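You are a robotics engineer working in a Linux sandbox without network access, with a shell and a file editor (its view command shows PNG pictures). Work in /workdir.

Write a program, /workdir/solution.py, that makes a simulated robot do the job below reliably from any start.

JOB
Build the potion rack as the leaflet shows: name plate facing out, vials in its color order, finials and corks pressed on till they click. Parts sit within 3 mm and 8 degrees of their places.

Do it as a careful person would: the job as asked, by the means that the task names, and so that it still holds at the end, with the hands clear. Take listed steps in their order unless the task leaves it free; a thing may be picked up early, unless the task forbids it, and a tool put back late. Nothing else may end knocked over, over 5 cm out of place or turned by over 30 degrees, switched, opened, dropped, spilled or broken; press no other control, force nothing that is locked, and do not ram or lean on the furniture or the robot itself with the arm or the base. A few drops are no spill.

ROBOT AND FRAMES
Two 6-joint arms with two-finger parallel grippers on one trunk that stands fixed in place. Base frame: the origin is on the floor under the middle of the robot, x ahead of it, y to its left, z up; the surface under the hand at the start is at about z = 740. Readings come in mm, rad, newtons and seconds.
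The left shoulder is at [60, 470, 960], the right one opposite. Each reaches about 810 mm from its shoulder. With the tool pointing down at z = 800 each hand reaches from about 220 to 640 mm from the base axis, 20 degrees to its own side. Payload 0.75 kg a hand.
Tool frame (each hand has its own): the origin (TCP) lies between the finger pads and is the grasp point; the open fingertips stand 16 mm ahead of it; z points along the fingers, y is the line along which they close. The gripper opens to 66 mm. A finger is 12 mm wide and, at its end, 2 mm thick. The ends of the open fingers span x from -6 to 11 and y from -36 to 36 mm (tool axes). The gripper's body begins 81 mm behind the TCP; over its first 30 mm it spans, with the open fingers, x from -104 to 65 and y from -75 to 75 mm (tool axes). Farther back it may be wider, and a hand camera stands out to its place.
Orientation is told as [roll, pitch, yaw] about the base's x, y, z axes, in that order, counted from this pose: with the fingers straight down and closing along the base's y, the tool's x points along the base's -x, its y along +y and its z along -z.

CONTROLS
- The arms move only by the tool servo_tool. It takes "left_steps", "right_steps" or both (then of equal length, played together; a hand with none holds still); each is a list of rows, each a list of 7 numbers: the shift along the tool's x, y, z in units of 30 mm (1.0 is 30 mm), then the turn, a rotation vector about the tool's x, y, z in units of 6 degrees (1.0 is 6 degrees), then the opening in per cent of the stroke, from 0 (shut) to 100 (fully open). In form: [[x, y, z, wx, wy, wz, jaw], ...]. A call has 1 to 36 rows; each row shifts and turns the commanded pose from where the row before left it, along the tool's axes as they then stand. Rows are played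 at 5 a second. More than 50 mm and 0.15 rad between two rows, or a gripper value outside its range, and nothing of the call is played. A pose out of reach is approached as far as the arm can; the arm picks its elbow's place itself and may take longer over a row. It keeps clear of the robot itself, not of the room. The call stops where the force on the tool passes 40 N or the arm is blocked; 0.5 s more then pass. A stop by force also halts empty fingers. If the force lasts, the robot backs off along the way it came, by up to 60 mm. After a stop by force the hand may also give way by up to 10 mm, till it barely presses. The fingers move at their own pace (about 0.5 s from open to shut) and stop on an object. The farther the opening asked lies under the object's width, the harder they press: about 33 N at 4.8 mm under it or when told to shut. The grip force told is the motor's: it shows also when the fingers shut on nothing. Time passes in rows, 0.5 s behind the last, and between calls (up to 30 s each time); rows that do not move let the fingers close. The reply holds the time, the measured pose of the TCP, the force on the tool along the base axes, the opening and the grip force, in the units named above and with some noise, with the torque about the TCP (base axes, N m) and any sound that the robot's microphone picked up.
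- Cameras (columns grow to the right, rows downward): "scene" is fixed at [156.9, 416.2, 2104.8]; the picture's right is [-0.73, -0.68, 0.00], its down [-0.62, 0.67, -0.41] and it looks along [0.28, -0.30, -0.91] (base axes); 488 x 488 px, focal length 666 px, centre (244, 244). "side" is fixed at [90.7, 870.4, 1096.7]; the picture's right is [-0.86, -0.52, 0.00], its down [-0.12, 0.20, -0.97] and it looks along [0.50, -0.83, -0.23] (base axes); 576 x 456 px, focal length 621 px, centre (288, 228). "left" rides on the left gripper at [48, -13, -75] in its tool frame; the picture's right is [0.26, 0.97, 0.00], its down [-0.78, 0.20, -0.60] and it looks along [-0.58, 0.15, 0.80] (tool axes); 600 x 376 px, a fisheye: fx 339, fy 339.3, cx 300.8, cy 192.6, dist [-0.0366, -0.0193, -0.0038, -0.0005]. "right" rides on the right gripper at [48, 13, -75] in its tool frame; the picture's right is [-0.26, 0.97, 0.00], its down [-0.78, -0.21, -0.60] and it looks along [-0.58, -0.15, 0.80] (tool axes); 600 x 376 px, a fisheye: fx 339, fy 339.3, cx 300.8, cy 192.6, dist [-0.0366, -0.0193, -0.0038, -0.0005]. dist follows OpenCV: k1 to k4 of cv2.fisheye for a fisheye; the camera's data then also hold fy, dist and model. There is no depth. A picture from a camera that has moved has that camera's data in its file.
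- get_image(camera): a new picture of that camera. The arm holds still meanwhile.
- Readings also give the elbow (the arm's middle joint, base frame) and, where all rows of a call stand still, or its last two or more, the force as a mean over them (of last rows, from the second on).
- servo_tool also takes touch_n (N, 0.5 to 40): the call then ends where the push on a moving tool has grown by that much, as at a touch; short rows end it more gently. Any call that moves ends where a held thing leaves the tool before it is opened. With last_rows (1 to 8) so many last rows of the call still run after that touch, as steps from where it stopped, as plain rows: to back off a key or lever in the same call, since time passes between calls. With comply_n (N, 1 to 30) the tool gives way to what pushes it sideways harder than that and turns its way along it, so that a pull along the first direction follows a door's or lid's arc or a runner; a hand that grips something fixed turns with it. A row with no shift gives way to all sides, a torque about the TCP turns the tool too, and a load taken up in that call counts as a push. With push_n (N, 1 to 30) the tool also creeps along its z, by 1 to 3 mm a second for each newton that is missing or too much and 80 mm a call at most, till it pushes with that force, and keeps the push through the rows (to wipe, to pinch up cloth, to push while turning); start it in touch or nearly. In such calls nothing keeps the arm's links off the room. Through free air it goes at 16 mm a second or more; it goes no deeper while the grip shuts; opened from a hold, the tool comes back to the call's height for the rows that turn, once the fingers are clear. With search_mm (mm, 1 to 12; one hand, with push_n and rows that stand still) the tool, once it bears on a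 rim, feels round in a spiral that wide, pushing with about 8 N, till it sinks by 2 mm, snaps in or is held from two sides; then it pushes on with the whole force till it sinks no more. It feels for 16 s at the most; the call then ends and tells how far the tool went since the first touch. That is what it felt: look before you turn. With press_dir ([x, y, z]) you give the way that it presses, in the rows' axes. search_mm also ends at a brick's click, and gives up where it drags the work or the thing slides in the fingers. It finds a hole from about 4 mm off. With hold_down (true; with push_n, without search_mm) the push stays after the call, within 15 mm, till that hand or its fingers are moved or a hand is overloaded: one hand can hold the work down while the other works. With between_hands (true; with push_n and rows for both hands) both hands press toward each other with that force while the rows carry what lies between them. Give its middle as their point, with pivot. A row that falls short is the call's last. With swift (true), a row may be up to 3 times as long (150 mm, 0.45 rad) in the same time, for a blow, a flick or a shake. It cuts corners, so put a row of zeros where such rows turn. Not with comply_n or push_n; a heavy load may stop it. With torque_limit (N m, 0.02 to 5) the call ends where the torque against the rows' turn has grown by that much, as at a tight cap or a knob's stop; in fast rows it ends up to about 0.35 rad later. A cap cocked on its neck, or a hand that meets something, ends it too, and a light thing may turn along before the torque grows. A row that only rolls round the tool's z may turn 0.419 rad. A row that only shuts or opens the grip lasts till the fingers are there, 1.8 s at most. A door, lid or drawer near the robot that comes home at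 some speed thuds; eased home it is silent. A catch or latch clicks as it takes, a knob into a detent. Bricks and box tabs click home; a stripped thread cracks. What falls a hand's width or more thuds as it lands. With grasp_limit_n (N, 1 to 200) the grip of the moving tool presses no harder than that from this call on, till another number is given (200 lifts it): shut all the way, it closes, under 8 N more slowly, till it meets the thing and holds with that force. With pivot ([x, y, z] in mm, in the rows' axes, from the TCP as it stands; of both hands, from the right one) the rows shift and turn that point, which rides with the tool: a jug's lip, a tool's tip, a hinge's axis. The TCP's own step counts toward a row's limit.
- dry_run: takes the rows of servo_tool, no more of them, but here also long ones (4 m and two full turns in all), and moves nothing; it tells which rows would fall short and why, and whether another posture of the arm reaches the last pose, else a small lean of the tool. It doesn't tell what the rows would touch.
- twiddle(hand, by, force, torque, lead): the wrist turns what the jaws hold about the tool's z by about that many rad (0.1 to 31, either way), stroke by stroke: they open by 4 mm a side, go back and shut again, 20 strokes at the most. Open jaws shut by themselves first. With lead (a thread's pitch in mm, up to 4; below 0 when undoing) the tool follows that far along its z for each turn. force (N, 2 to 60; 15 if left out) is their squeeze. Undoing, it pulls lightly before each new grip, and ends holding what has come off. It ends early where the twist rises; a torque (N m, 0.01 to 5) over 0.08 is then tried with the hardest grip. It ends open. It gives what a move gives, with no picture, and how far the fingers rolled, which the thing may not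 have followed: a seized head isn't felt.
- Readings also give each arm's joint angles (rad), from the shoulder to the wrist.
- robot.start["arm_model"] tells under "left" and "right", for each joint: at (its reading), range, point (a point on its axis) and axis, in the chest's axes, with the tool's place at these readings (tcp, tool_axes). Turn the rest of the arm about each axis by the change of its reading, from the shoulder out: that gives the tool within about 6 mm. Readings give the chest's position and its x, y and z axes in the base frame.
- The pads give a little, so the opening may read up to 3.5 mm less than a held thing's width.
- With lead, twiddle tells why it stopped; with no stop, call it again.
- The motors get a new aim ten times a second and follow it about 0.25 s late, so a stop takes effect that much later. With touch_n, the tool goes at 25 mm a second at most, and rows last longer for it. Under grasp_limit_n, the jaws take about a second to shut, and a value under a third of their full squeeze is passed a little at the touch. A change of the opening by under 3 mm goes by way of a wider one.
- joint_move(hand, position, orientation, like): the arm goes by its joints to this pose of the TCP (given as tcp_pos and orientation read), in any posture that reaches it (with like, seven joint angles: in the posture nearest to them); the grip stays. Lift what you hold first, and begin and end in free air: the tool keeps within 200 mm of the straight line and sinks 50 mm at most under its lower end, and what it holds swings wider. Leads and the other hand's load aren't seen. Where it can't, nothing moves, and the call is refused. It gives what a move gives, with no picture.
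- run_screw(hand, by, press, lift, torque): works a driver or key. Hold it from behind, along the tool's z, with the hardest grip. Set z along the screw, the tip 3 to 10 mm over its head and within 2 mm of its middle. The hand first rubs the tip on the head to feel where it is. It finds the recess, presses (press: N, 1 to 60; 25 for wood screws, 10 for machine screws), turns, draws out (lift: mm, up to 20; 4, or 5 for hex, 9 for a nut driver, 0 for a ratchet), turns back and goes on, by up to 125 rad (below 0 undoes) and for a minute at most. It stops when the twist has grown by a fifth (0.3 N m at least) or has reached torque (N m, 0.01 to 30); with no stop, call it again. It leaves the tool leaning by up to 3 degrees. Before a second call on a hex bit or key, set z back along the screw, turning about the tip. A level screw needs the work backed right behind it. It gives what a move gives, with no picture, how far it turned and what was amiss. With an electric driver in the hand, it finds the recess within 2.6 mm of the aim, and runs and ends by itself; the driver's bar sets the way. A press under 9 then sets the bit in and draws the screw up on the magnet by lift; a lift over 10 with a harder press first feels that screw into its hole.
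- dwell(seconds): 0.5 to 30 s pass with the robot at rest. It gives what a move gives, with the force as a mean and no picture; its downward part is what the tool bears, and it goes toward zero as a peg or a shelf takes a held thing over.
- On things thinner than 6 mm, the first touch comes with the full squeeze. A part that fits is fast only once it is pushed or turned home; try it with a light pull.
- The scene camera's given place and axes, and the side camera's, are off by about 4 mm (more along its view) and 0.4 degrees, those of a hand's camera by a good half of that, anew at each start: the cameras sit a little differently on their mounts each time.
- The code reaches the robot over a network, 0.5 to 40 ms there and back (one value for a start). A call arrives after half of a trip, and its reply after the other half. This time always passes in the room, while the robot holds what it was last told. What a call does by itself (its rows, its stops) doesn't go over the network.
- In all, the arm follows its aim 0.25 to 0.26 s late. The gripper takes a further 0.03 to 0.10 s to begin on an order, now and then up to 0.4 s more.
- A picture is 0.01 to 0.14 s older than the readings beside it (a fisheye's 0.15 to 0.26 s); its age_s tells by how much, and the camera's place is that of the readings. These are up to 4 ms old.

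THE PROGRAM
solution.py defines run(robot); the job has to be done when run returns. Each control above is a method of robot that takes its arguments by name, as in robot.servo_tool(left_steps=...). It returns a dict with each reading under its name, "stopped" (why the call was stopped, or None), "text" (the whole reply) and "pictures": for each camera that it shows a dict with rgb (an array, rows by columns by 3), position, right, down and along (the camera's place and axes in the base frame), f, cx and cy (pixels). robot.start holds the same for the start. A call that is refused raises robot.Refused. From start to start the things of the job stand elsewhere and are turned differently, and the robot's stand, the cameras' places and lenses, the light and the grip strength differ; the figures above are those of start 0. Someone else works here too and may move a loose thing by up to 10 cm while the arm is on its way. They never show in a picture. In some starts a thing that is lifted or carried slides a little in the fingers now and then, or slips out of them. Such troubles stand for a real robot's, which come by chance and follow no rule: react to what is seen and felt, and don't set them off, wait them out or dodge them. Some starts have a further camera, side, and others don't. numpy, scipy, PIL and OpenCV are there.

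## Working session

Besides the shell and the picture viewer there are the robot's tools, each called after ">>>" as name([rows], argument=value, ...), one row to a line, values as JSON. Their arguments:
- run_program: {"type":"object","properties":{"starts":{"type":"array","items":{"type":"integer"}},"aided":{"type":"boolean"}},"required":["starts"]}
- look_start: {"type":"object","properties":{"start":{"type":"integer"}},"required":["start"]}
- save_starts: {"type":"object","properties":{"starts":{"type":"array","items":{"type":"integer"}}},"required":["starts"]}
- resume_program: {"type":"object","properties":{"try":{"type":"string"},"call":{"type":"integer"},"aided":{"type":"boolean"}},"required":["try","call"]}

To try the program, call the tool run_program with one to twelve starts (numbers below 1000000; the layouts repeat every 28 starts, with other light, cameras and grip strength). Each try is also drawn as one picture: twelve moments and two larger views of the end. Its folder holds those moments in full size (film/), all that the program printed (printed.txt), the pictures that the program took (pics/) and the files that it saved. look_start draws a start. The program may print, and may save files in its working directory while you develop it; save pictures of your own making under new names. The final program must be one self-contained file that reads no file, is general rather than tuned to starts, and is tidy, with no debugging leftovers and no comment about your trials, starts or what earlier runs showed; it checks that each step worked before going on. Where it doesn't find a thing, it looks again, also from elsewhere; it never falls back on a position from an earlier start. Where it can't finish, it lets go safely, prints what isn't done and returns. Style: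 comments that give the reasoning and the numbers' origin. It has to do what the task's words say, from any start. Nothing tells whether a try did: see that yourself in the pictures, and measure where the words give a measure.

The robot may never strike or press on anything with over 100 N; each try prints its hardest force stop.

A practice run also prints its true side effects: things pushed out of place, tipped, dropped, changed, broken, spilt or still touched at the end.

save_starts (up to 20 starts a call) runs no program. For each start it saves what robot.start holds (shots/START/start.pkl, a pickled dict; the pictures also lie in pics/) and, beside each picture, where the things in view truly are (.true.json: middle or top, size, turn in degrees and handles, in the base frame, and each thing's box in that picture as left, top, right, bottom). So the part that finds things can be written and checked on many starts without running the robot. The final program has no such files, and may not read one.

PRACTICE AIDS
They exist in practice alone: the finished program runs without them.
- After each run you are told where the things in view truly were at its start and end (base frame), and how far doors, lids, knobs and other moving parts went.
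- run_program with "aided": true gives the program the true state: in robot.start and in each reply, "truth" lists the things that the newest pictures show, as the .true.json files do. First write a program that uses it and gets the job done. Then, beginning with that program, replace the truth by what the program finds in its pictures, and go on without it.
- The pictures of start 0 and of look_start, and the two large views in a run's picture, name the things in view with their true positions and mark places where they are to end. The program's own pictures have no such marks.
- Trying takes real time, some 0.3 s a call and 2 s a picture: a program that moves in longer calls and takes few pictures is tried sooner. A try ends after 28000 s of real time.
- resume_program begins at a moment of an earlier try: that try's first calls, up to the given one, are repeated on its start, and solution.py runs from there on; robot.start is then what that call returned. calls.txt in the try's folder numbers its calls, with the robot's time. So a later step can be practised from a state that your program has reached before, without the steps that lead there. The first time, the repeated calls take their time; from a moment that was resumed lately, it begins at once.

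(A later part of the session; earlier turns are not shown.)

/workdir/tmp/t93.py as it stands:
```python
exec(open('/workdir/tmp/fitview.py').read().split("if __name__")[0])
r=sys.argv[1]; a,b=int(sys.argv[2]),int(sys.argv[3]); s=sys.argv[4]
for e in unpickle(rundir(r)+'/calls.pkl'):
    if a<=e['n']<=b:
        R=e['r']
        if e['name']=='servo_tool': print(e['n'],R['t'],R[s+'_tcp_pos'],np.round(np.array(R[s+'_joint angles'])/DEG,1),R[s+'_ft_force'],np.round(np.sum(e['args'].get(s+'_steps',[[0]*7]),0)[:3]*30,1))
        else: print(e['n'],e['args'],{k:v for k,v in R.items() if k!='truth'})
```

>>> run_program(starts=[116,118,136,117,124,134,137,128], aided=true)

```text
start 116: the program ran to its end; ended at 1367 s after 765 calls; force stops 0; side effects: none; picture: runs/022_start116/film.png
truly, at the start (base frame, mm): name plate middle [570.0, -170.0, 771.0], turned -90.0 degrees; rack rail middle [600.0, 60.0, 765.0], turned -90.0 degrees; turned post middle [361.0, -24.0, 784.0], turned 49.0 degrees; turned post middle [699.0, 314.0, 773.0], turned 104.0 degrees; red vial middle [541.0, 237.0, 795.0], turned -102.0 degrees; yellow vial middle [415.0, 215.0, 795.0], turned -16.0 degrees; green vial middle [476.0, 206.0, 795.0], turned -70.0 degrees; blue vial middle [311.0, 370.0, 784.0], turned 80.0 degrees; purple vial middle [297.0, 291.0, 784.0], turned -54.0 degrees; acorn finial middle [607.0, -212.0, 766.0], turned 101.0 degrees; acorn finial middle [338.0, -118.0, 766.0], turned 61.0 degrees; cork stopper middle [387.0, -62.0, 763.0], turned -7.0 degrees; cork stopper middle [440.0, -144.0, 763.0], turned 118.0 degrees; cork stopper middle [552.0, -77.0, 763.0], turned 6.0 degrees; cork stopper middle [395.0, -177.0, 763.0],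 turned 12.0 degrees; cork stopper middle [600.0, -122.0, 763.0], turned 117.0 degrees
truly, at the end (base frame, mm): name plate middle [441.0, 35.0, 779.0], turned -90.0 degrees; rack rail middle [481.0, 34.0, 809.0], turned -90.0 degrees; turned post middle [480.0, 156.0, 791.0], turned -64.0 degrees; turned post middle [481.0, -88.0, 791.0], turned 34.0 degrees; red vial middle [481.0, 120.0, 809.0], turned 133.0 degrees; yellow vial middle [480.0, 78.0, 809.0], turned -154.0 degrees; green vial middle [480.0, 33.0, 809.0], turned 146.0 degrees; blue vial middle [480.0, -9.0, 809.0], turned -51.0 degrees; purple vial middle [481.0, -52.0, 809.0], turned 157.0 degrees; acorn finial middle [480.0, 156.0, 829.0], turned 55.0 degrees; acorn finial middle [481.0, -88.0, 829.0], turned -98.0 degrees; cork stopper middle [481.0, 120.0, 855.0], turned -144.0 degrees; cork stopper middle [480.0, 33.0, 855.0], turned 120.0 degrees; cork stopper middle [480.0, 78.0, 855.0], turned -32.0 degrees; cork stopper middle [481.0, -52.0, 855.0], turned -39.0 degrees; cork stopper middle [480.0, -9.0, 855.0], turned 96.0 degrees
purple vial: the purple has slipped too far in the fingers
corks: the cork was not caught
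The rack is built.
built 16 calls 765 sim 1367 real 1861 (robot 1610) cpu 212

start 118: the program ran to its end; ended at 1080 s after 631 calls; force stops 0; side effects: none; picture: runs/022_start118/film.png
truly, at the start (base frame, mm): name plate middle [620.0, -270.0, 771.0], turned -90.0 degrees; rack rail middle [650.0, -40.0, 765.0], turned -90.0 degrees; turned post middle [385.0, 44.0, 784.0], turned 45.0 degrees; turned post middle [344.0, 167.0, 773.0], turned 61.0 degrees; red vial middle [665.0, 153.0, 795.0], turned -33.0 degrees; yellow vial middle [425.0, 82.0, 795.0], turned 177.0 degrees; green vial middle [466.0, 298.0, 784.0], turned 125.0 degrees; blue vial middle [401.0, 188.0, 795.0], turned -70.0 degrees; purple vial middle [436.0, -99.0, 795.0], turned 96.0 degrees; acorn finial middle [527.0, -315.0, 766.0], turned 27.0 degrees; acorn finial middle [670.0, -276.0, 766.0], turned -135.0 degrees; cork stopper middle [338.0, -77.0, 752.0], turned 19.0 degrees; cork stopper middle [336.0, -161.0, 752.0], turned -4.0 degrees; cork stopper middle [749.0, -371.0, 752.0], turned 78.0 degrees; cork stopper middle [557.0, -416.0, 752.0], turned 176.0 degrees; cork stopper middle [584.0, -274.0, 763.0], turned -130.0 degrees
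truly, at the end (base frame, mm): name plate middle [491.0, -65.0, 779.0], turned -90.0 degrees; rack rail middle [530.0, -65.0, 809.0], turned -90.0 degrees; turned post middle [529.0, -187.0, 791.0], turned -40.0 degrees; turned post middle [531.0, 57.0, 791.0], turned -10.0 degrees; red vial middle [532.0, 21.0, 809.0], turned -116.0 degrees; yellow vial middle [530.0, -22.0, 809.0], turned -162.0 degrees; green vial middle [529.0, -65.0, 809.0], turned 163.0 degrees; blue vial middle [530.0, -107.0, 809.0], turned -28.0 degrees; purple vial middle [530.0, -151.0, 809.0], turned 129.0 degrees; acorn finial middle [529.0, -187.0, 829.0], turned -11.0 degrees; acorn finial middle [531.0, 57.0, 829.0], turned -143.0 degrees; cork stopper middle [529.0, -65.0, 855.0], turned 52.0 degrees; cork stopper middle [530.0, -22.0, 855.0], turned -30.0 degrees; cork stopper middle [532.0, 21.0, 855.0], turned 145.0 degrees; cork stopper middle [530.0, -107.0, 855.0], turned -165.0 degrees; cork stopper middle [530.0, -151.0, 855.0], turned -101.0 degrees
red vial: the hand doesn't get to the red
The rack is built.
built 16 calls 631 sim 1080 real 1451 (robot 1285) cpu 128

start 136: the program ran to its end; ended at 1193 s after 678 calls; force stops 0; side effects: none; picture: runs/022_start136/film.png
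truly, at the start (base frame, mm): name plate middle [570.0, -220.0, 771.0], turned -90.0 degrees; rack rail middle [600.0, 10.0, 765.0], turned -90.0 degrees; turned post middle [316.0, 249.0, 773.0], turned -134.0 degrees; turned post middle [619.0, 228.0, 784.0], turned 150.0 degrees; red vial middle [383.0, 53.0, 795.0], turned -26.0 degrees; yellow vial middle [365.0, 310.0, 795.0], turned 176.0 degrees; green vial middle [684.0, 230.0, 784.0], turned -31.0 degrees; blue vial middle [395.0, -42.0, 795.0], turned -166.0 degrees; purple vial middle [306.0, 346.0, 784.0], turned 105.0 degrees; acorn finial middle [293.0, 73.0, 755.0], turned 36.0 degrees; acorn finial middle [517.0, -344.0, 766.0], turned -122.0 degrees; cork stopper middle [635.0, -168.0, 763.0], turned 175.0 degrees; cork stopper middle [315.0, -165.0, 752.0], turned -15.0 degrees; cork stopper middle [676.0, -303.0, 752.0], turned -1.0 degrees; cork stopper middle [314.0, -361.0, 752.0], turned 9.0 degrees; cork stopper middle [446.0, -203.0, 763.0], turned 161.0 degrees
truly, at the end (base frame, mm): name plate middle [440.0, -12.0, 779.0], turned -90.0 degrees; rack rail middle [480.0, -13.0, 809.0], turned -90.0 degrees; turned post middle [480.0, 109.0, 791.0], turned 149.0 degrees; turned post middle [480.0, -135.0, 791.0], turned -126.0 degrees; red vial middle [480.0, 73.0, 809.0], turned -142.0 degrees; yellow vial middle [479.0, 30.0, 809.0], turned 55.0 degrees; green vial middle [479.0, -13.0, 809.0], turned -123.0 degrees; blue vial middle [480.0, -56.0, 809.0], turned 38.0 degrees; purple vial middle [480.0, -99.0, 809.0], turned -135.0 degrees; acorn finial middle [480.0, 109.0, 829.0], turned 139.0 degrees; acorn finial middle [480.0, -135.0, 829.0], turned 136.0 degrees; cork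 stopper middle [479.0, -13.0, 855.0], turned 147.0 degrees; cork stopper middle [480.0, 73.0, 855.0], turned 53.0 degrees; cork stopper middle [479.0, 30.0, 855.0], turned 58.0 degrees; cork stopper middle [480.0, -99.0, 855.0], turned 69.0 degrees; cork stopper middle [480.0, -56.0, 855.0], turned 125.0 degrees
green vial: the green can't be seen in the hand
green vial: the green has slipped too far in the fingers
The rack is built.
built 16 calls 678 sim 1193 real 1633 (robot 1452) cpu 146

start 117: the program ran to its end; ended at 1211 s after 693 calls; force stops 0; side effects: none; picture: runs/022_start117/film.png
truly, at the start (base frame, mm): name plate middle [620.0, -270.0, 771.0], turned -90.0 degrees; rack rail middle [650.0, -40.0, 765.0], turned -90.0 degrees; turned post middle [367.0, -49.0, 773.0], turned 99.0 degrees; turned post middle [345.0, 127.0, 773.0], turned 166.0 degrees; red vial middle [638.0, 145.0, 795.0], turned 72.0 degrees; yellow vial middle [361.0, 207.0, 784.0], turned 75.0 degrees; green vial middle [559.0, 316.0, 753.0], turned 2.0 degrees; blue vial middle [498.0, 321.0, 753.0], turned -2.0 degrees; purple vial middle [395.0, 309.0, 784.0], turned 107.0 degrees; acorn finial middle [433.0, -29.0, 766.0], turned 134.0 degrees; acorn finial middle [420.0, -214.0, 766.0], turned -68.0 degrees; cork stopper middle [487.0, -430.0, 752.0], turned 121.0 degrees; cork stopper middle [342.0, -117.0, 752.0], turned -118.0 degrees; cork stopper middle [378.0, -276.0, 763.0], turned 65.0 degrees; cork stopper middle [569.0, -443.0, 752.0], turned -89.0 degrees; cork stopper middle [600.0, -190.0, 763.0], turned -70.0 degrees
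truly, at the end (base frame, mm): name plate middle [489.0, -66.0, 779.0], turned -90.0 degrees; rack rail middle [529.0, -65.0, 809.0], turned -90.0 degrees; turned post middle [530.0, -187.0, 791.0], turned -150.0 degrees; turned post middle [529.0, 57.0, 791.0], turned 92.0 degrees; red vial middle [529.0, 20.0, 809.0], turned 47.0 degrees; yellow vial middle [528.0, -22.0, 809.0], turned 109.0 degrees; green vial middle [529.0, -66.0, 809.0], turned -34.0 degrees; blue vial middle [529.0, -108.0, 809.0], turned 175.0 degrees; purple vial middle [529.0, -151.0, 809.0], turned -18.0 degrees; acorn finial middle [530.0, -187.0, 829.0], turned -162.0 degrees; acorn finial middle [529.0, 57.0, 829.0], turned -98.0 degrees; cork stopper middle [529.0, -151.0, 855.0], turned 51.0 degrees; cork stopper middle [529.0, -108.0, 855.0], turned -157.0 degrees; cork stopper middle [529.0, -66.0, 855.0], turned 67.0 degrees; cork stopper middle [528.0, -22.0, 855.0], turned -78.0 degrees; cork stopper middle [529.0, 20.0, 855.0], turned -116.0 degrees
name plate: the hand doesn't get to the plate
yellow vial: the yellow is no longer where it was
The rack is built.
built 16 calls 693 sim 1210 real 1520 (robot 1336) cpu 147

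start 124: the program ran to its end; ended at 1025 s after 577 calls; force stops 0; side effects: none; picture: runs/022_start124/film.png
truly, at the start (base frame, mm): name plate middle [520.0, -170.0, 771.0], turned -90.0 degrees; rack rail middle [550.0, 60.0, 765.0], turned -90.0 degrees; turned post middle [288.0, 9.0, 784.0], turned -160.0 degrees; turned post middle [343.0, 142.0, 784.0], turned 1.0 degrees; red vial middle [622.0, 354.0, 784.0], turned 65.0 degrees; yellow vial middle [334.0, 91.0, 795.0], turned -51.0 degrees; green vial middle [572.0, 253.0, 795.0], turned 69.0 degrees; blue vial middle [487.0, 245.0, 795.0], turned -18.0 degrees; purple vial middle [301.0, 387.0, 784.0], turned -155.0 degrees; acorn finial middle [347.0, -86.0, 766.0], turned 52.0 degrees; acorn finial middle [333.0, -366.0, 752.0], turned -2.0 degrees; cork stopper middle [606.0, -151.0, 752.0], turned -119.0 degrees; cork stopper middle [425.0, -212.0, 763.0], turned -14.0 degrees; cork stopper middle [266.0, -142.0, 752.0], turned 113.0 degrees; cork stopper middle [342.0, -38.0, 763.0], turned -131.0 degrees; cork stopper middle [353.0, -143.0, 763.0], turned 107.0 degrees
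truly, at the end (base frame, mm): name plate middle [390.0, 36.0, 779.0], turned -90.0 degrees; rack rail middle [429.0, 36.0, 809.0], turned -90.0 degrees; turned post middle [429.0, 158.0, 791.0], turned 147.0 degrees; turned post middle [430.0, -86.0, 791.0], turned 89.0 degrees; red vial middle [429.0, 121.0, 809.0], turned -53.0 degrees; yellow vial middle [429.0, 80.0, 809.0], turned 123.0 degrees; green vial middle [429.0, 37.0, 809.0], turned -35.0 degrees; blue vial middle [430.0, -6.0, 809.0], turned -146.0 degrees; purple vial middle [430.0, -49.0, 809.0], turned 79.0 degrees; acorn finial middle [430.0, -86.0, 829.0], turned 145.0 degrees; acorn finial middle [429.0, 158.0, 829.0], turned -64.0 degrees; cork stopper middle [429.0, 37.0, 855.0], turned -47.0 degrees; cork stopper middle [430.0, -49.0, 855.0], turned 139.0 degrees; cork stopper middle [429.0, 80.0, 855.0], turned 72.0 degrees; cork stopper middle [429.0, 121.0, 855.0], turned 99.0 degrees; cork stopper middle [430.0, -6.0, 855.0], turned 136.0 degrees
The rack is built.
built 16 calls 577 sim 1024 real 1362 (robot 1188) cpu 133

start 134: the program ran to its end; ended at 1110 s after 662 calls; force stops 0; side effects: none; picture: runs/022_start134/film.png
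truly, at the start (base frame, mm): name plate middle [570.0, -220.0, 771.0], turned -90.0 degrees; rack rail middle [600.0, 10.0, 765.0], turned -90.0 degrees; turned post middle [300.0, 71.0, 773.0], turned -113.0 degrees; turned post middle [681.0, 235.0, 773.0], turned 77.0 degrees; red vial middle [489.0, 359.0, 784.0], turned 107.0 degrees; yellow vial middle [367.0, 229.0, 795.0], turned -143.0 degrees; green vial middle [558.0, 221.0, 795.0], turned 140.0 degrees; blue vial middle [366.0, 162.0, 795.0], turned -19.0 degrees; purple vial middle [297.0, 211.0, 784.0], turned -103.0 degrees; acorn finial middle [299.0, -295.0, 755.0], turned 59.0 degrees; acorn finial middle [621.0, -264.0, 766.0], turned 163.0 degrees; cork stopper middle [430.0, -187.0, 763.0], turned -21.0 degrees; cork stopper middle [388.0, -386.0, 752.0], turned -111.0 degrees; cork stopper middle [364.0, -344.0, 763.0], turned -110.0 degrees; cork stopper middle [390.0, -119.0, 763.0], turned -28.0 degrees; cork stopper middle [543.0, -108.0, 763.0], turned -110.0 degrees
truly, at the end (base frame, mm): name plate middle [441.0, -13.0, 779.0], turned -90.0 degrees; rack rail middle [481.0, -13.0, 809.0], turned -90.0 degrees; turned post middle [480.0, 110.0, 791.0], turned 178.0 degrees; turned post middle [482.0, -134.0, 791.0], turned 92.0 degrees; red vial middle [481.0, 73.0, 809.0], turned -19.0 degrees; yellow vial middle [481.0, 30.0, 809.0], turned 102.0 degrees; green vial middle [482.0, -13.0, 809.0], turned 12.0 degrees; blue vial middle [481.0, -55.0, 809.0], turned 40.0 degrees; purple vial middle [482.0, -98.0, 809.0], turned -89.0 degrees; acorn finial middle [482.0, -134.0, 829.0], turned -74.0 degrees; acorn finial middle [480.0, 110.0, 829.0], turned 55.0 degrees; cork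 stopper middle [482.0, -13.0, 855.0], turned -11.0 degrees; cork stopper middle [481.0, -55.0, 855.0], turned -101.0 degrees; cork stopper middle [482.0, -98.0, 855.0], turned 87.0 degrees; cork stopper middle [481.0, 73.0, 855.0], turned -102.0 degrees; cork stopper middle [481.0, 30.0, 855.0], turned -146.0 degrees
The rack is built.
built 16 calls 662 sim 1109 real 1545 (robot 1369) cpu 143

start 137: the program ran to its end; ended at 1071 s after 616 calls; force stops 0; side effects: none; picture: runs/022_start137/film.png
truly, at the start (base frame, mm): name plate middle [570.0, -220.0, 771.0], turned -90.0 degrees; rack rail middle [600.0, 10.0, 765.0], turned -90.0 degrees; turned post middle [328.0, 198.0, 784.0], turned 57.0 degrees; turned post middle [447.0, 366.0, 773.0], turned 174.0 degrees; red vial middle [297.0, 257.0, 784.0], turned 50.0 degrees; yellow vial middle [288.0, 360.0, 753.0], turned 3.0 degrees; green vial middle [505.0, 231.0, 795.0], turned 120.0 degrees; blue vial middle [383.0, -29.0, 795.0], turned -90.0 degrees; purple vial middle [338.0, 45.0, 795.0], turned 42.0 degrees; acorn finial middle [368.0, -135.0, 766.0], turned 45.0 degrees; acorn finial middle [335.0, -76.0, 766.0], turned 158.0 degrees; cork stopper middle [681.0, -339.0, 752.0], turned -97.0 degrees; cork stopper middle [401.0, -393.0, 752.0], turned 50.0 degrees; cork stopper middle [545.0, -149.0, 763.0], turned -131.0 degrees; cork stopper middle [657.0, -190.0, 752.0], turned -94.0 degrees; cork stopper middle [626.0, -277.0, 763.0], turned -37.0 degrees
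truly, at the end (base frame, mm): name plate middle [439.0, -14.0, 779.0], turned -90.0 degrees; rack rail middle [479.0, -14.0, 809.0], turned -90.0 degrees; turned post middle [479.0, 108.0, 791.0], turned -6.0 degrees; turned post middle [480.0, -136.0, 791.0], turned 71.0 degrees; red vial middle [480.0, 72.0, 809.0], turned -79.0 degrees; yellow vial middle [479.0, 29.0, 809.0], turned -104.0 degrees; green vial middle [478.0, -14.0, 809.0], turned -4.0 degrees; blue vial middle [480.0, -57.0, 809.0], turned -53.0 degrees; purple vial middle [480.0, -100.0, 809.0], turned 77.0 degrees; acorn finial middle [479.0, 108.0, 829.0], turned 151.0 degrees; acorn finial middle [480.0, -136.0, 829.0], turned -146.0 degrees; cork stopper middle [480.0, 72.0, 855.0], turned -15.0 degrees; cork stopper middle [480.0, -100.0, 855.0], turned -169.0 degrees; cork stopper middle [478.0, -14.0, 855.0], turned 138.0 degrees; cork stopper middle [479.0, 29.0, 855.0], turned -35.0 degrees; cork stopper middle [480.0, -57.0, 855.0], turned -42.0 degrees
The rack is built.
built 16 calls 616 sim 1070 real 1456 (robot 1291) cpu 131

start 128: the program ran to its end; ended at 1160 s after 642 calls; force stops 0; side effects: none; picture: runs/022_start128/film.png
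truly, at the start (base frame, mm): name plate middle [570.0, -220.0, 771.0], turned -90.0 degrees; rack rail middle [600.0, 10.0, 765.0], turned -90.0 degrees; turned post middle [691.0, 261.0, 750.0], turned -93.0 degrees; turned post middle [384.0, -16.0, 784.0], turned 168.0 degrees; red vial middle [689.0, 104.0, 757.0], turned 98.0 degrees; yellow vial middle [357.0, 217.0, 795.0], turned -145.0 degrees; green vial middle [355.0, 140.0, 795.0], turned -159.0 degrees; blue vial middle [297.0, 241.0, 784.0], turned 28.0 degrees; purple vial middle [517.0, 220.0, 795.0], turned 77.0 degrees; acorn finial middle [388.0, -401.0, 755.0], turned 163.0 degrees; acorn finial middle [348.0, -78.0, 766.0], turned 122.0 degrees; cork stopper middle [360.0, -187.0, 763.0], turned 71.0 degrees; cork stopper middle [395.0, -73.0, 763.0], turned -143.0 degrees; cork stopper middle [553.0, -117.0, 763.0], turned 78.0 degrees; cork stopper middle [687.0, -317.0, 752.0], turned 21.0 degrees; cork stopper middle [626.0, -218.0, 763.0], turned -122.0 degrees
truly, at the end (base frame, mm): name plate middle [440.0, -14.0, 779.0], turned -90.0 degrees; rack rail middle [480.0, -15.0, 809.0], turned -90.0 degrees; turned post middle [480.0, 107.0, 791.0], turned -28.0 degrees; turned post middle [480.0, -137.0, 791.0], turned 100.0 degrees; red vial middle [479.0, 72.0, 809.0], turned -163.0 degrees; yellow vial middle [480.0, 28.0, 809.0], turned 97.0 degrees; green vial middle [479.0, -15.0, 809.0], turned 174.0 degrees; blue vial middle [480.0, -58.0, 809.0], turned -124.0 degrees; purple vial middle [479.0, -100.0, 809.0], turned -149.0 degrees; acorn finial middle [480.0, -137.0, 829.0], turned 151.0 degrees; acorn finial middle [480.0, 107.0, 829.0], turned 162.0 degrees; cork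 stopper middle [479.0, -100.0, 855.0], turned 79.0 degrees; cork stopper middle [479.0, 72.0, 855.0], turned -81.0 degrees; cork stopper middle [479.0, -15.0, 855.0], turned 62.0 degrees; cork stopper middle [480.0, 28.0, 855.0], turned 99.0 degrees; cork stopper middle [480.0, -58.0, 855.0], turned -101.0 degrees
The rack is built.
built 16 calls 642 sim 1160 real 1487 (robot 1267) cpu 182
```

```bash
cd /workdir; for s in 118 117; do grep -B4 -A4 "doesn't get" runs/022_start$s/log.txt | cut -c1-170; echo; done; grep -B7 -A12 "can't be seen" runs/022_start136/log.txt | cut -c1-170; echo; grep -B8 -A1 "slipped too" runs/022_start116/log.txt | cut -c1-170;  grep -B4 -A3 "not caught" runs/022_start116/log.txt | cut -c1-170
```

```text
 259   392 left finial rack [-0.2 0.1 -0.0 | -0.0 0.0 -0.1] fit#24 [257, 259] share 0.71 n 85 [-0.1 -1.0 0.6 | -1.3 -0.8 -0.0] | est-true [-1.0 -0.9 1.1] tilt 0
 259   392 == PLAN red [135.0 218.0 795.0] tilt 0 left cost 2.5 pick [133.3 218.9 823.3] h-25 t29 put [-0.6 87.9 838.3] h-72 t30 SEAT 2.4s
 263   404 confirm red fit#25 [263] share 0.82 n 75 [0.1 0.2 0.1 | 0.0 -0.0 0.0] | est-true [0.1 0.2 0.1] tilt 0
 267   410 at [-2.3 1.4 -4.4 | 0.8 1.2 0.1]
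 267   410 !! SETBACK the hand doesn't get to the red
 269   414    recovered; lost []
 269   414 == PLAN red [135.0 218.0 795.0] tilt 0 left cost 3.4 pick [127.3 219.5 819.3] h-10 t37 put [-0.3 94.0 834.3] h-87 t37 SEAT 2.2s
 273   427 confirm red fit#26 [273] share 0.36 n 28 [0.2 -0.1 0.0 | 0.0 0.0 0.0] | est-true [0.2 -0.1 0.0] tilt 0
 274   430 at [0.7 -0.6 0.0 | 0.2 0.1 -0.0]

  25    39   look right board 0.87 n 332 rack 0.94 n 177 [6.7 -9.5 3.4 | -2.8 -0.7 0.6] slid [-0.0 -0.0 -0.0]
  44    65 == PLAN plate [90.0 -205.0 771.0] tilt 0 right cost 0.2 pick [90.0 -209.1 788.5] h90 t7 put [-40.0 -4.3 796.0] h90 t7 SEAT 1.0s
  47    86 confirm plate fit#0 [47] share 0.83 n 35 [-0.7 -0.1 -0.0 | 0.0 -0.0 0.1] | est-true [-0.7 -0.1 -0.0] tilt 0
  51    91 at [3.0 0.2 4.8 | 0.0 -0.2 -0.1]
  51    91 !! SETBACK the hand doesn't get to the plate
  53    94    recovered; lost []
  53    94 == PLAN plate [90.0 -205.0 771.0] tilt 0 right cost 0.4 pick [90.0 -203.2 789.3] h90 t7 put [-40.0 1.6 796.8] h89 t7 SEAT 0.7s
  57   106 confirm plate fit#1 [57] share 0.75 n 18 [-0.2 -0.3 -0.0 | 0.0 -0.0 -0.3] | est-true [-0.2 -0.3 -0.0] tilt 0
  58   108 at [0.4 0.4 -1.0 | -0.3 0.2 -0.2]

 394   663 is [-0.8 2.5 3.1 | 4.9 -0.3 0.0] rack [-0.7 2.9 0.0 | -0.0 -0.0 -0.1] | est-true [0.3 -1.4 -0.1] tilt 13
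 396   666 hover 0.7 [-0.4 -0.0 -0.2 | 0.0 -0.4 -0.8]
 397   667 stuck [-0.7 0.1 -0.6] [-1.8 2.4 3.3]
 398   669 dip [0.2 0.2 -0.7] [-1.0 -0.1 2.6] False
 400   670   look left board 1.00 n 210 rack 0.79 n 88 [0.4 0.1 0.6 | 0.0 0.1 -0.0] slid [0.3 1.6 0.0]
 403   673   look right board 0.98 n 430 rack 0.67 n 322 [0.7 -0.0 1.3 | 0.1 0.2 0.0] slid [0.3 -0.7 0.0]
 403   673 measure green 1 fit#39 [403] share 0.14 n 7 [-0.1 -0.1 -0.1 | -1.8 -0.1 0.0] in hand [36.6 -0.1 60.8]
 403   673 !! SETBACK the green can't be seen in the hand
 407   682    recovered; lost []
 407   682 == PLAN green [-0.4 2.9 812.9] tilt 0 right cost 1.1 pick [-1.4 -2.4 839.8] h79 t15 put [-2.0 -1.2 836.9] h68 t15 SEAT 1.9s
 411   694 confirm green fit#40 [411] share 0.35 n 12 [-0.3 -2.9 0.0 | 0.0 0.0 0.0] | est-true [-0.7 -2.1 1.0] tilt 10
 412   697 at [-0.8 1.0 0.5 | -0.3 0.1 0.3]
 413   698 gripped 24.50 | est-true [-0.7 -1.6 0.3] tilt 10
 421   708   look left board 0.99 n 292 rack 0.67 n 373 [-0.7 -0.0 -0.6 | 0.1 0.1 0.0] slid [-0.1 -0.4 -0.0]
 421   708 measure green 2 fit#41 [418, 421] share 0.83 n 72 [-0.5 -0.8 -0.8 | 9.0 -0.9 0.0] in hand [-4.8 -1.8 72.5]
 421   708 is [-0.3 6.8 2.0 | 9.6 -0.6 0.0] rack [-0.1 2.7 0.0 | 0.0 -0.0 0.1] | est-true [0.1 0.2 -0.6] tilt 10
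 421   708 !! SETBACK the green has slipped too far in the fingers
 424   713    recovered; lost []
 424   713 == PLAN green [-0.9 2.1 811.4] tilt 9 right cost 1.6 pick [-1.1 -2.0 839.6] h86 t24 put [0.3 3.1 838.5] h46 t15 SEAT 1.4s
 428   728 confirm green fit#42 [428] share 0.67 n 35 [1.4 0.2 0.6 | 0.6 0.2 0.0] | est-true [0.6 0.3 -0.0] tilt 10

 555   932 measure purple 1 fit#55 [555] share 0.85 n 58 [0.0 0.1 0.2 | 0.1 0.1 -0.0] in hand [-35.3 -0.6 56.0]
 555   932 is [0.6 -0.8 3.9 | 0.1 0.2 0.0] rack [1.0 -0.6 0.0 | 0.0 -0.0 0.0] | est-true [0.8 0.5 0.9] tilt 1
 556   933 hover 0.8 [0.0 -0.2 -1.4 | 0.0 0.3 0.2]
 557   935 stuck [0.3 0.1 0.7] [-6.1 4.7 6.4]
 558   936 dip [0.2 -0.4 0.7] [-4.8 4.5 3.5] False
 562   939   look right board 0.99 n 304 rack 0.57 n 224 [0.0 0.0 -0.1 | -0.0 -0.0 -0.0] slid [0.7 -0.2 -0.0]
 562   939 measure purple 1 fit#56 [562] share 0.88 n 61 [0.2 -0.1 -0.0 | 0.2 -0.0 -0.0] in hand [-35.4 -0.8 55.9]
 562   939 is [0.5 -0.3 3.6 | 0.5 -0.1 -0.0] rack [1.0 -0.5 -0.0 | 0.0 0.0 0.0] | est-true [0.5 -0.3 0.6] tilt 1
 562   939 !! SETBACK the purple has slipped too far in the fingers
 565   944    recovered; lost []
 587   983 == PLAN cork [-93.0 -96.9 763.0] tilt 0 left cost 1.1 pick [-97.7 -94.6 782.4] h-25 t14 put [0.4 90.4 875.4] h-85 t14 SEAT 3.1s
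 591   998 confirm cork fit#60 [591] share 0.83 n 25 [0.7 -0.0 0.0 | 0.0 -0.0 -0.0] | est-true [0.7 0.1 0.0] tilt 0
 593  1002 at [0.7 -0.2 -0.8 | 0.1 0.2 -0.2]
 594  1003 gripped 0.00 | est-true [19.4 74.9 0.9] tilt 90
 595  1004 !! SETBACK the cork was not caught
 608  1035    recovered; lost []
 608  1035 == PLAN cork [-85.2 -212.0 763.0] tilt 0 right cost 1.1 pick [-87.5 -216.7 782.4] h64 t14 put [-4.1 -87.5 875.4] h8 t15 SEAT 3.9s
 611  1047 confirm cork fit#61 [611] share 0.85 n 28 [0.4 -0.2 0.0 | 0.0 -0.0 -0.0] | est-true [0.2 -0.2 0.0] tilt 0
```

```bash
cd /workdir && grep -A24 "PLAN green" runs/022_start136/log.txt | head -27 | cut -c1-170; echo; grep -A30 "PLAN purple" runs/022_start116/log.txt | head -24 | cut -c1-170; OMP_NUM_THREADS=1 timeout 100 python3 tmp/t93.py 022_start118 264 267 left | cut -c1-220;  OMP_NUM_THREADS=1 timeout 100 python3 tmp/t93.py 022_start117 48 51 right | cut -c1-220
```

```text
 344   584 == PLAN green [203.8 245.1 784.0] tilt 0 left cost 2.4 pick [201.9 245.0 812.3] h4 t29 put [-1.0 2.6 838.3] h-85 t30 SEAT 1.8s
 347   592   look left board 1.00 n 7 rack 0.00 n 0 [0.5 -0.0 -0.8 | 0.2 0.1 -0.1] slid [0.0 0.0 0.0]
 347   592 confirm green fit#35 [347] share 0.57 n 58 [1.0 0.1 0.1 | -0.0 0.0 -0.0] | est-true [0.8 0.2 0.1] tilt 0
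 349   596 at [1.2 -0.1 0.3 | 0.2 0.0 -0.3]
 350   597 gripped 24.50 | est-true [1.6 0.2 1.1] tilt 1
 358   615   look right board 0.99 n 748 rack 0.65 n 410 [-1.1 -0.2 -1.1 | -0.1 -0.3 0.0] slid [0.3 0.3 -0.0]
 361   620   look right board 0.92 n 400 rack 0.65 n 273 [0.7 1.4 1.6 | -0.2 0.3 -0.2] slid [-0.0 -0.1 0.0]
 361   620 measure green 2 fit#36 [358, 361] share 0.86 n 148 [0.3 0.3 1.7 | -0.8 -0.4 -0.0] in hand [32.1 1.5 59.4]
 361   620 is [-0.9 1.3 77.0 | -0.3 0.0 -0.0] rack [-0.6 0.8 0.0 | -0.0 -0.0 -0.1] | est-true [0.6 0.4 0.0] tilt 1
 366   627 hover 0.8 [-0.3 -0.8 1.0 | -0.1 1.2 2.9]
 367   629 slid [2.8 2.5 -1.2] [-5.5 5.2 1.1]
 368   630 dip [4.5 2.1 -1.6] [-6.7 6.1 3.3] False
 370   631   look left board 0.97 n 190 rack 0.91 n 72 [-0.3 -0.2 0.2 | -0.0 0.1 -0.1] slid [0.7 0.8 -0.0]
 376   641 measure green 2 fit#37 [373, 376] share 0.82 n 149 [-0.6 0.1 -0.2 | -0.0 -0.4 0.1] in hand [34.7 0.1 62.0]
 376   641 is [3.9 1.6 47.8 | -3.7 5.0 0.0] rack [0.1 0.9 0.0 | 0.0 -0.0 -0.0] | est-true [-0.1 0.3 0.5] tilt 6
 385   651 hover 1.0 [-0.9 0.4 -1.8 | 0.9 -0.9 -0.5]
 386   653 stuck [-0.6 -0.6 0.9] [-5.2 4.1 4.4]
 387   655 dip [-0.4 -0.4 0.3] [-0.4 0.9 2.9] False
 389   656   look left board 0.99 n 228 rack 0.52 n 59 [-0.1 -0.1 0.2 | 0.1 -0.0 -0.1] slid [0.0 0.0 0.0]
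 391   657   look right board 0.95 n 338 rack 0.84 n 187 [0.0 -0.4 0.3 | -0.0 0.0 -0.0] slid [-0.8 2.4 0.0]
 394   663   look right board 0.99 n 284 rack 0.64 n 326 [-1.0 0.1 -1.4 | -0.2 -0.1 -0.1] slid [0.0 -0.5 -0.0]
 394   663 measure green 2 fit#38 [391, 394] share 0.33 n 26 [-0.4 0.6 0.2 | 3.6 0.7 0.1] in hand [37.3 -0.1 59.1]
 394   663 is [-0.8 2.5 3.1 | 4.9 -0.3 0.0] rack [-0.7 2.9 0.0 | -0.0 -0.0 -0.1] | est-true [0.3 -1.4 -0.1] tilt 13
 396   666 hover 0.7 [-0.4 -0.0 -0.2 | 0.0 -0.4 -0.8]
 397   667 stuck [-0.7 0.1 -0.6] [-1.8 2.4 3.3]
--
 407   682 == PLAN green [-0.4 2.9 812.9] tilt 0 right cost 1.1 pick [-1.4 -2.4 839.8] h79 t15 put [-2.0 -1.2 836.9] h68 t15 SEAT 1.9s

 440   784 == PLAN purple [-182.8 256.0 784.0] tilt 0 left cost 4.0 pick [-186.2 248.9 808.3] h64 t37 put [-0.4 -78.6 834.3] h-87 t37 SEAT 2.8s
 443   793 confirm purple fit#45 [443] share 0.56 n 34 [-0.3 0.3 0.0 | -0.0 0.0 0.0] | est-true [-0.1 0.3 0.0] tilt 0
 444   796 at [-0.2 -0.1 -1.2 | -0.1 -0.1 -0.1]
 445   797 gripped 24.50 | est-true [0.9 0.5 0.0] tilt 1
 453   816   look right board 1.00 n 475 rack 0.67 n 324 [-0.5 -0.7 -0.3 | -0.0 -0.0 -0.1] slid [-0.0 0.0 0.0]
 456   822 measure purple 2 fit#46 [453, 456] share 0.88 n 161 [-0.4 0.3 0.7 | 1.0 0.1 -0.0] in hand [-33.1 -0.3 55.0]
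 456   822 is [-2.0 2.8 72.8 | 1.6 0.5 0.0] rack [0.1 -0.6 0.0 | 0.0 -0.0 0.0] | est-true [-0.4 -0.1 -0.2] tilt 1
 465   832 hover 0.6 [0.2 -0.5 -0.1 | -0.0 -1.2 -1.8]
 466   834 slid [-3.2 -0.1 -8.1] [-1.9 1.1 0.8]
 467   835 dip [-2.9 0.3 -15.2] [1.9 -1.5 2.6] True
 468   839 down [1.0 -0.1 2.7 | 0.1 -0.3 -0.3] [0.1 -1.0 6.8]
 469   840 press 3 [0.9 -0.5 2.9 | 0.0 -0.4 -0.4] [-4.1 4.7 8.9]
 475   847   look right board 0.99 n 315 rack 0.54 n 178 [-0.0 -0.9 0.8 | 0.1 0.2 -0.2] slid [0.7 -0.2 -0.0]
 475   847 measure purple 1 fit#47 [475] share 0.85 n 57 [0.0 0.2 0.2 | -0.2 -0.2 -0.0] in hand [-35.1 0.1 56.7]
 475   847 is [1.4 -1.2 3.4 | -0.2 -0.8 -0.0] rack [0.4 -0.4 0.0 | 0.0 -0.0 0.1] | est-true [0.3 -0.5 0.4] tilt 1
 479   852 hover 0.9 [-0.0 0.4 -1.7 | 0.2 0.3 0.6]
 480   854 stuck [0.0 0.3 -1.1] [-3.8 3.2 4.4]
 481   856 dip [0.4 -0.6 -1.7] [1.0 -0.7 8.7] False
 483   856   look left board 0.95 n 41 rack 0.69 n 50 [-0.0 0.1 -0.0 | -0.1 -0.0 -0.0] slid [-0.7 0.2 -0.0]
 485   858   look right board 0.99 n 314 rack 0.58 n 216 [-0.1 0.1 -0.1 | 0.0 0.0 -0.0] slid [1.0 -0.2 -0.0]
 485   858 measure purple 1 fit#48 [485] share 0.92 n 57 [0.2 -0.2 0.1 | 0.1 -0.2 -0.0] in hand [-34.9 -0.3 56.7]
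 485   858 is [0.6 -0.5 1.5 | 0.6 0.3 0.0] rack [0.8 -0.5 0.0 | 0.0 -0.0 0.0] | est-true [0.6 -0.5 0.5] tilt 1
 489   862 hover 0.9 [0.8 -0.7 1.7 | 0.1 1.4 2.6]
 490   864 stuck [0.5 -0.8 -0.7] [-1.4 0.9 8.6]
264 407.5 [666.9, 153.6, 821.1] [28.1 62.6  0.  36.6 -2.4 52.7  2.4] [1.7, -0.9, 2.7] [ 5.4 -2.5 63.1]
265 408.4 [664.4, 154.9, 817.1] [28.1 62.6  0.  37.1 -2.4 52.8  2.4] [2.9, -1.9, 0.1] [ 3.3  0.1 -0. ]
266 409.3 [663.8, 155.3, 816.4] [28.1 62.7  0.  37.  -2.4 53.1  2.4] [-2.8, 1.7, 0.6] [-1.7  0.  -1.3]
267 410.2 [662.5, 155.8, 815.7] [28.1 62.8  0.  36.9 -2.4 53.7  2.4] [-6.7, 4.5, 0.6] [-1.2  0.1 -1.5]
48 88.6 [618.6, -275.3, 787.8] [ 15.9  60.    0.   44.3  10.5  72.9 104. ] [-7.9, -2.9, 0.3] [-8.2 -2.9 88.6]
49 89.5 [623.2, -273.1, 792.4] [ 15.9  60.    0.   43.5  10.6  72.6 104. ] [-2.7, 0.4, 0.6] [ 4.3  5.6 -6.6]
50 90.4 [619.5, -273.4, 787.4] [ 15.9  60.1   0.   44.3  10.8  72.4 104. ] [4.5, 0.9, 0.8] [-2.2 -4.8  3.8]
51 91.3 [623.8, -273.9, 795.4] [ 15.9  60.1   0.   42.7  10.2  73.5 104.5] [-2.7, -0.7, 2.0] [ 0.3  4.2 -5. ]
```

```bash
cd /workdir && awk '$1>=490 && $1<=587' runs/022_start116/log.txt | grep -v look | cut -c1-150 | awk '{$2=""; print}' | head -70; OMP_NUM_THREADS=1 timeout 100 python3 tmp/fitview.py 022_start116 90 46 47 55 56
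```

```text
490  stuck [0.5 -0.8 -0.7] [-1.4 0.9 8.6]
491  dip [0.5 -1.4 -0.7] [-3.5 3.8 6.9] False
495  measure purple 1 fit#49 [495] share 0.86 n 56 [-0.0 -0.0 0.1 | 0.2 0.2 -0.0] in hand [-34.9 0.1 56.4]
495  is [-0.1 -1.1 2.5 | 0.3 2.0 0.0] rack [1.3 -0.6 0.0 | 0.0 -0.0 -0.1] | est-true [0.5 0.1 0.5] tilt 3
504  hover 1.5 [-0.7 -1.0 0.4 | -0.9 1.0 2.8]
505  stuck [0.5 -1.1 3.0] [-6.5 5.9 3.1]
506  dip [-0.0 -2.9 2.8] [0.6 -0.2 0.5] False
510  measure purple 1 fit#50 [510] share 0.86 n 56 [-0.2 0.2 -0.3 | 0.1 0.0 -0.0] in hand [-35.3 0.4 56.5]
510  is [-0.0 -2.4 5.2 | -0.5 0.8 0.0] rack [1.2 -0.7 0.0 | 0.0 -0.0 -0.2] | est-true [0.5 0.2 0.2] tilt 2
514  hover 0.6 [0.6 -0.2 1.2 | 0.3 0.6 1.3]
515  stuck [0.4 -0.0 -0.8] [-5.5 5.0 3.5]
516  dip [-0.1 -0.4 -1.1] [0.0 -0.1 5.0] False
520  measure purple 1 fit#51 [520] share 0.91 n 60 [0.3 -0.0 0.4 | 0.2 -0.4 -0.0] in hand [-35.2 -0.4 56.0]
520  is [0.7 -0.5 1.9 | 0.8 0.3 0.0] rack [0.9 -0.6 0.0 | 0.0 -0.0 0.1] | est-true [-0.1 0.3 0.9] tilt 1
523  hover 0.5 [-0.1 0.0 0.8 | -0.2 -0.4 -0.6]
524  stuck [-0.0 -0.2 2.1] [-4.6 4.5 5.4]
525  dip [-1.2 -0.5 0.4] [-6.7 5.7 0.8] False
529  measure purple 1 fit#52 [529] share 0.88 n 60 [-0.0 0.2 0.2 | 0.0 -0.2 -0.0] in hand [-35.2 -0.7 55.8]
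529  is [-0.8 -0.5 3.2 | 0.4 -0.1 -0.0] rack [0.8 -0.5 0.0 | 0.0 -0.0 0.1] | est-true [0.1 0.6 0.2] tilt 1
534  hover 0.5 [0.2 -0.4 0.8 | -0.2 0.5 0.8]
535  stuck [0.9 -0.3 1.1] [-6.2 5.7 3.3]
536  dip [-0.7 -1.9 0.6] [-0.4 -1.0 4.5] False
540  measure purple 1 fit#53 [540] share 0.83 n 57 [-0.1 -0.2 -0.5 | -0.3 0.2 0.0] in hand [-35.2 -0.4 56.5]
540  is [-1.0 -2.1 3.8 | -0.1 1.2 0.0] rack [1.5 -0.8 0.0 | 0.0 -0.0 -0.2] | est-true [0.0 0.2 0.7] tilt 2
541  hover 0.6 [0.2 -0.2 1.2 | 0.1 -0.1 0.0]
542  stuck [0.2 0.1 -0.6] [-0.8 1.8 4.5]
543  dip [-0.4 -0.4 -0.8] [-0.7 0.5 4.7] False
547  measure purple 1 fit#54 [547] share 0.88 n 58 [0.2 -0.1 0.2 | 0.2 -0.2 -0.0] in hand [-35.2 -0.7 56.3]
547  is [-0.0 -0.2 2.2 | 0.8 0.0 0.0] rack [1.5 -0.7 0.0 | 0.0 -0.0 -0.2] | est-true [0.1 0.4 1.2] tilt 1
549  hover 0.8 [-0.2 -0.6 0.4 | -0.1 0.1 -0.3]
550  stuck [0.8 -0.6 1.3] [-5.0 4.9 6.4]
551  dip [0.5 -0.8 1.0] [-5.2 3.9 3.9] False
555  measure purple 1 fit#55 [555] share 0.85 n 58 [0.0 0.1 0.2 | 0.1 0.1 -0.0] in hand [-35.3 -0.6 56.0]
555  is [0.6 -0.8 3.9 | 0.1 0.2 0.0] rack [1.0 -0.6 0.0 | 0.0 -0.0 0.0] | est-true [0.8 0.5 0.9] tilt 1
556  hover 0.8 [0.0 -0.2 -1.4 | 0.0 0.3 0.2]
557  stuck [0.3 0.1 0.7] [-6.1 4.7 6.4]
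558  dip [0.2 -0.4 0.7] [-4.8 4.5 3.5] False
562  measure purple 1 fit#56 [562] share 0.88 n 61 [0.2 -0.1 -0.0 | 0.2 -0.0 -0.0] in hand [-35.4 -0.8 55.9]
562  is [0.5 -0.3 3.6 | 0.5 -0.1 -0.0] rack [1.0 -0.5 -0.0 | 0.0 0.0 0.0] | est-true [0.5 -0.3 0.6] tilt 1
562  !! SETBACK the purple has slipped too far in the fingers
565  recovered; lost []
565  == PLAN purple [1.5 -87.3 813.6] tilt 0 right cost 0.4 pick [2.6 -91.5 841.1] h104 t7 put [0.1 -90.6 837.5] h76 t7 SEAT 3.4s
569  confirm purple fit#57 [569] share 0.56 n 24 [-0.3 0.4 -0.0 | -0.0 -0.0 -0.0] | est-true [0.1 1.1 4.5] tilt 0
572  at [0.4 0.4 1.3 | -0.1 0.5 0.3]
573  gripped 24.30 | est-true [0.4 1.2 4.8] tilt 1
581  measure purple 2 fit#58 [578, 581] share 0.75 n 77 [-0.6 0.0 -4.7 | -1.7 0.4 -0.0] in hand [-8.1 -1.5 77.1]
581  is [0.6 -0.6 -0.7 | -1.1 0.4 0.0] rack [0.9 -0.7 -0.0 | 0.0 0.0 0.0] | est-true [-0.2 -0.5 0.3] tilt 1
587  ends 0.97 1.37 0.32 1.50
587  left purple rack [1.0 -0.7 -0.0 | 0.0 0.0 0.1] fit#59 [585, 587] share 0.76 n 72 [0.5 -0.3 -0.5 | -0.5 0.0 -0.0] | est-true [0.6 -1.1 0.5]
587  == PLAN cork [-93.0 -96.9 763.0] tilt 0 left cost 1.1 pick [-97.7 -94.6 782.4] h-25 t14 put [0.4 90.4 875.4] h-85 t14 SEAT 3.1s
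```

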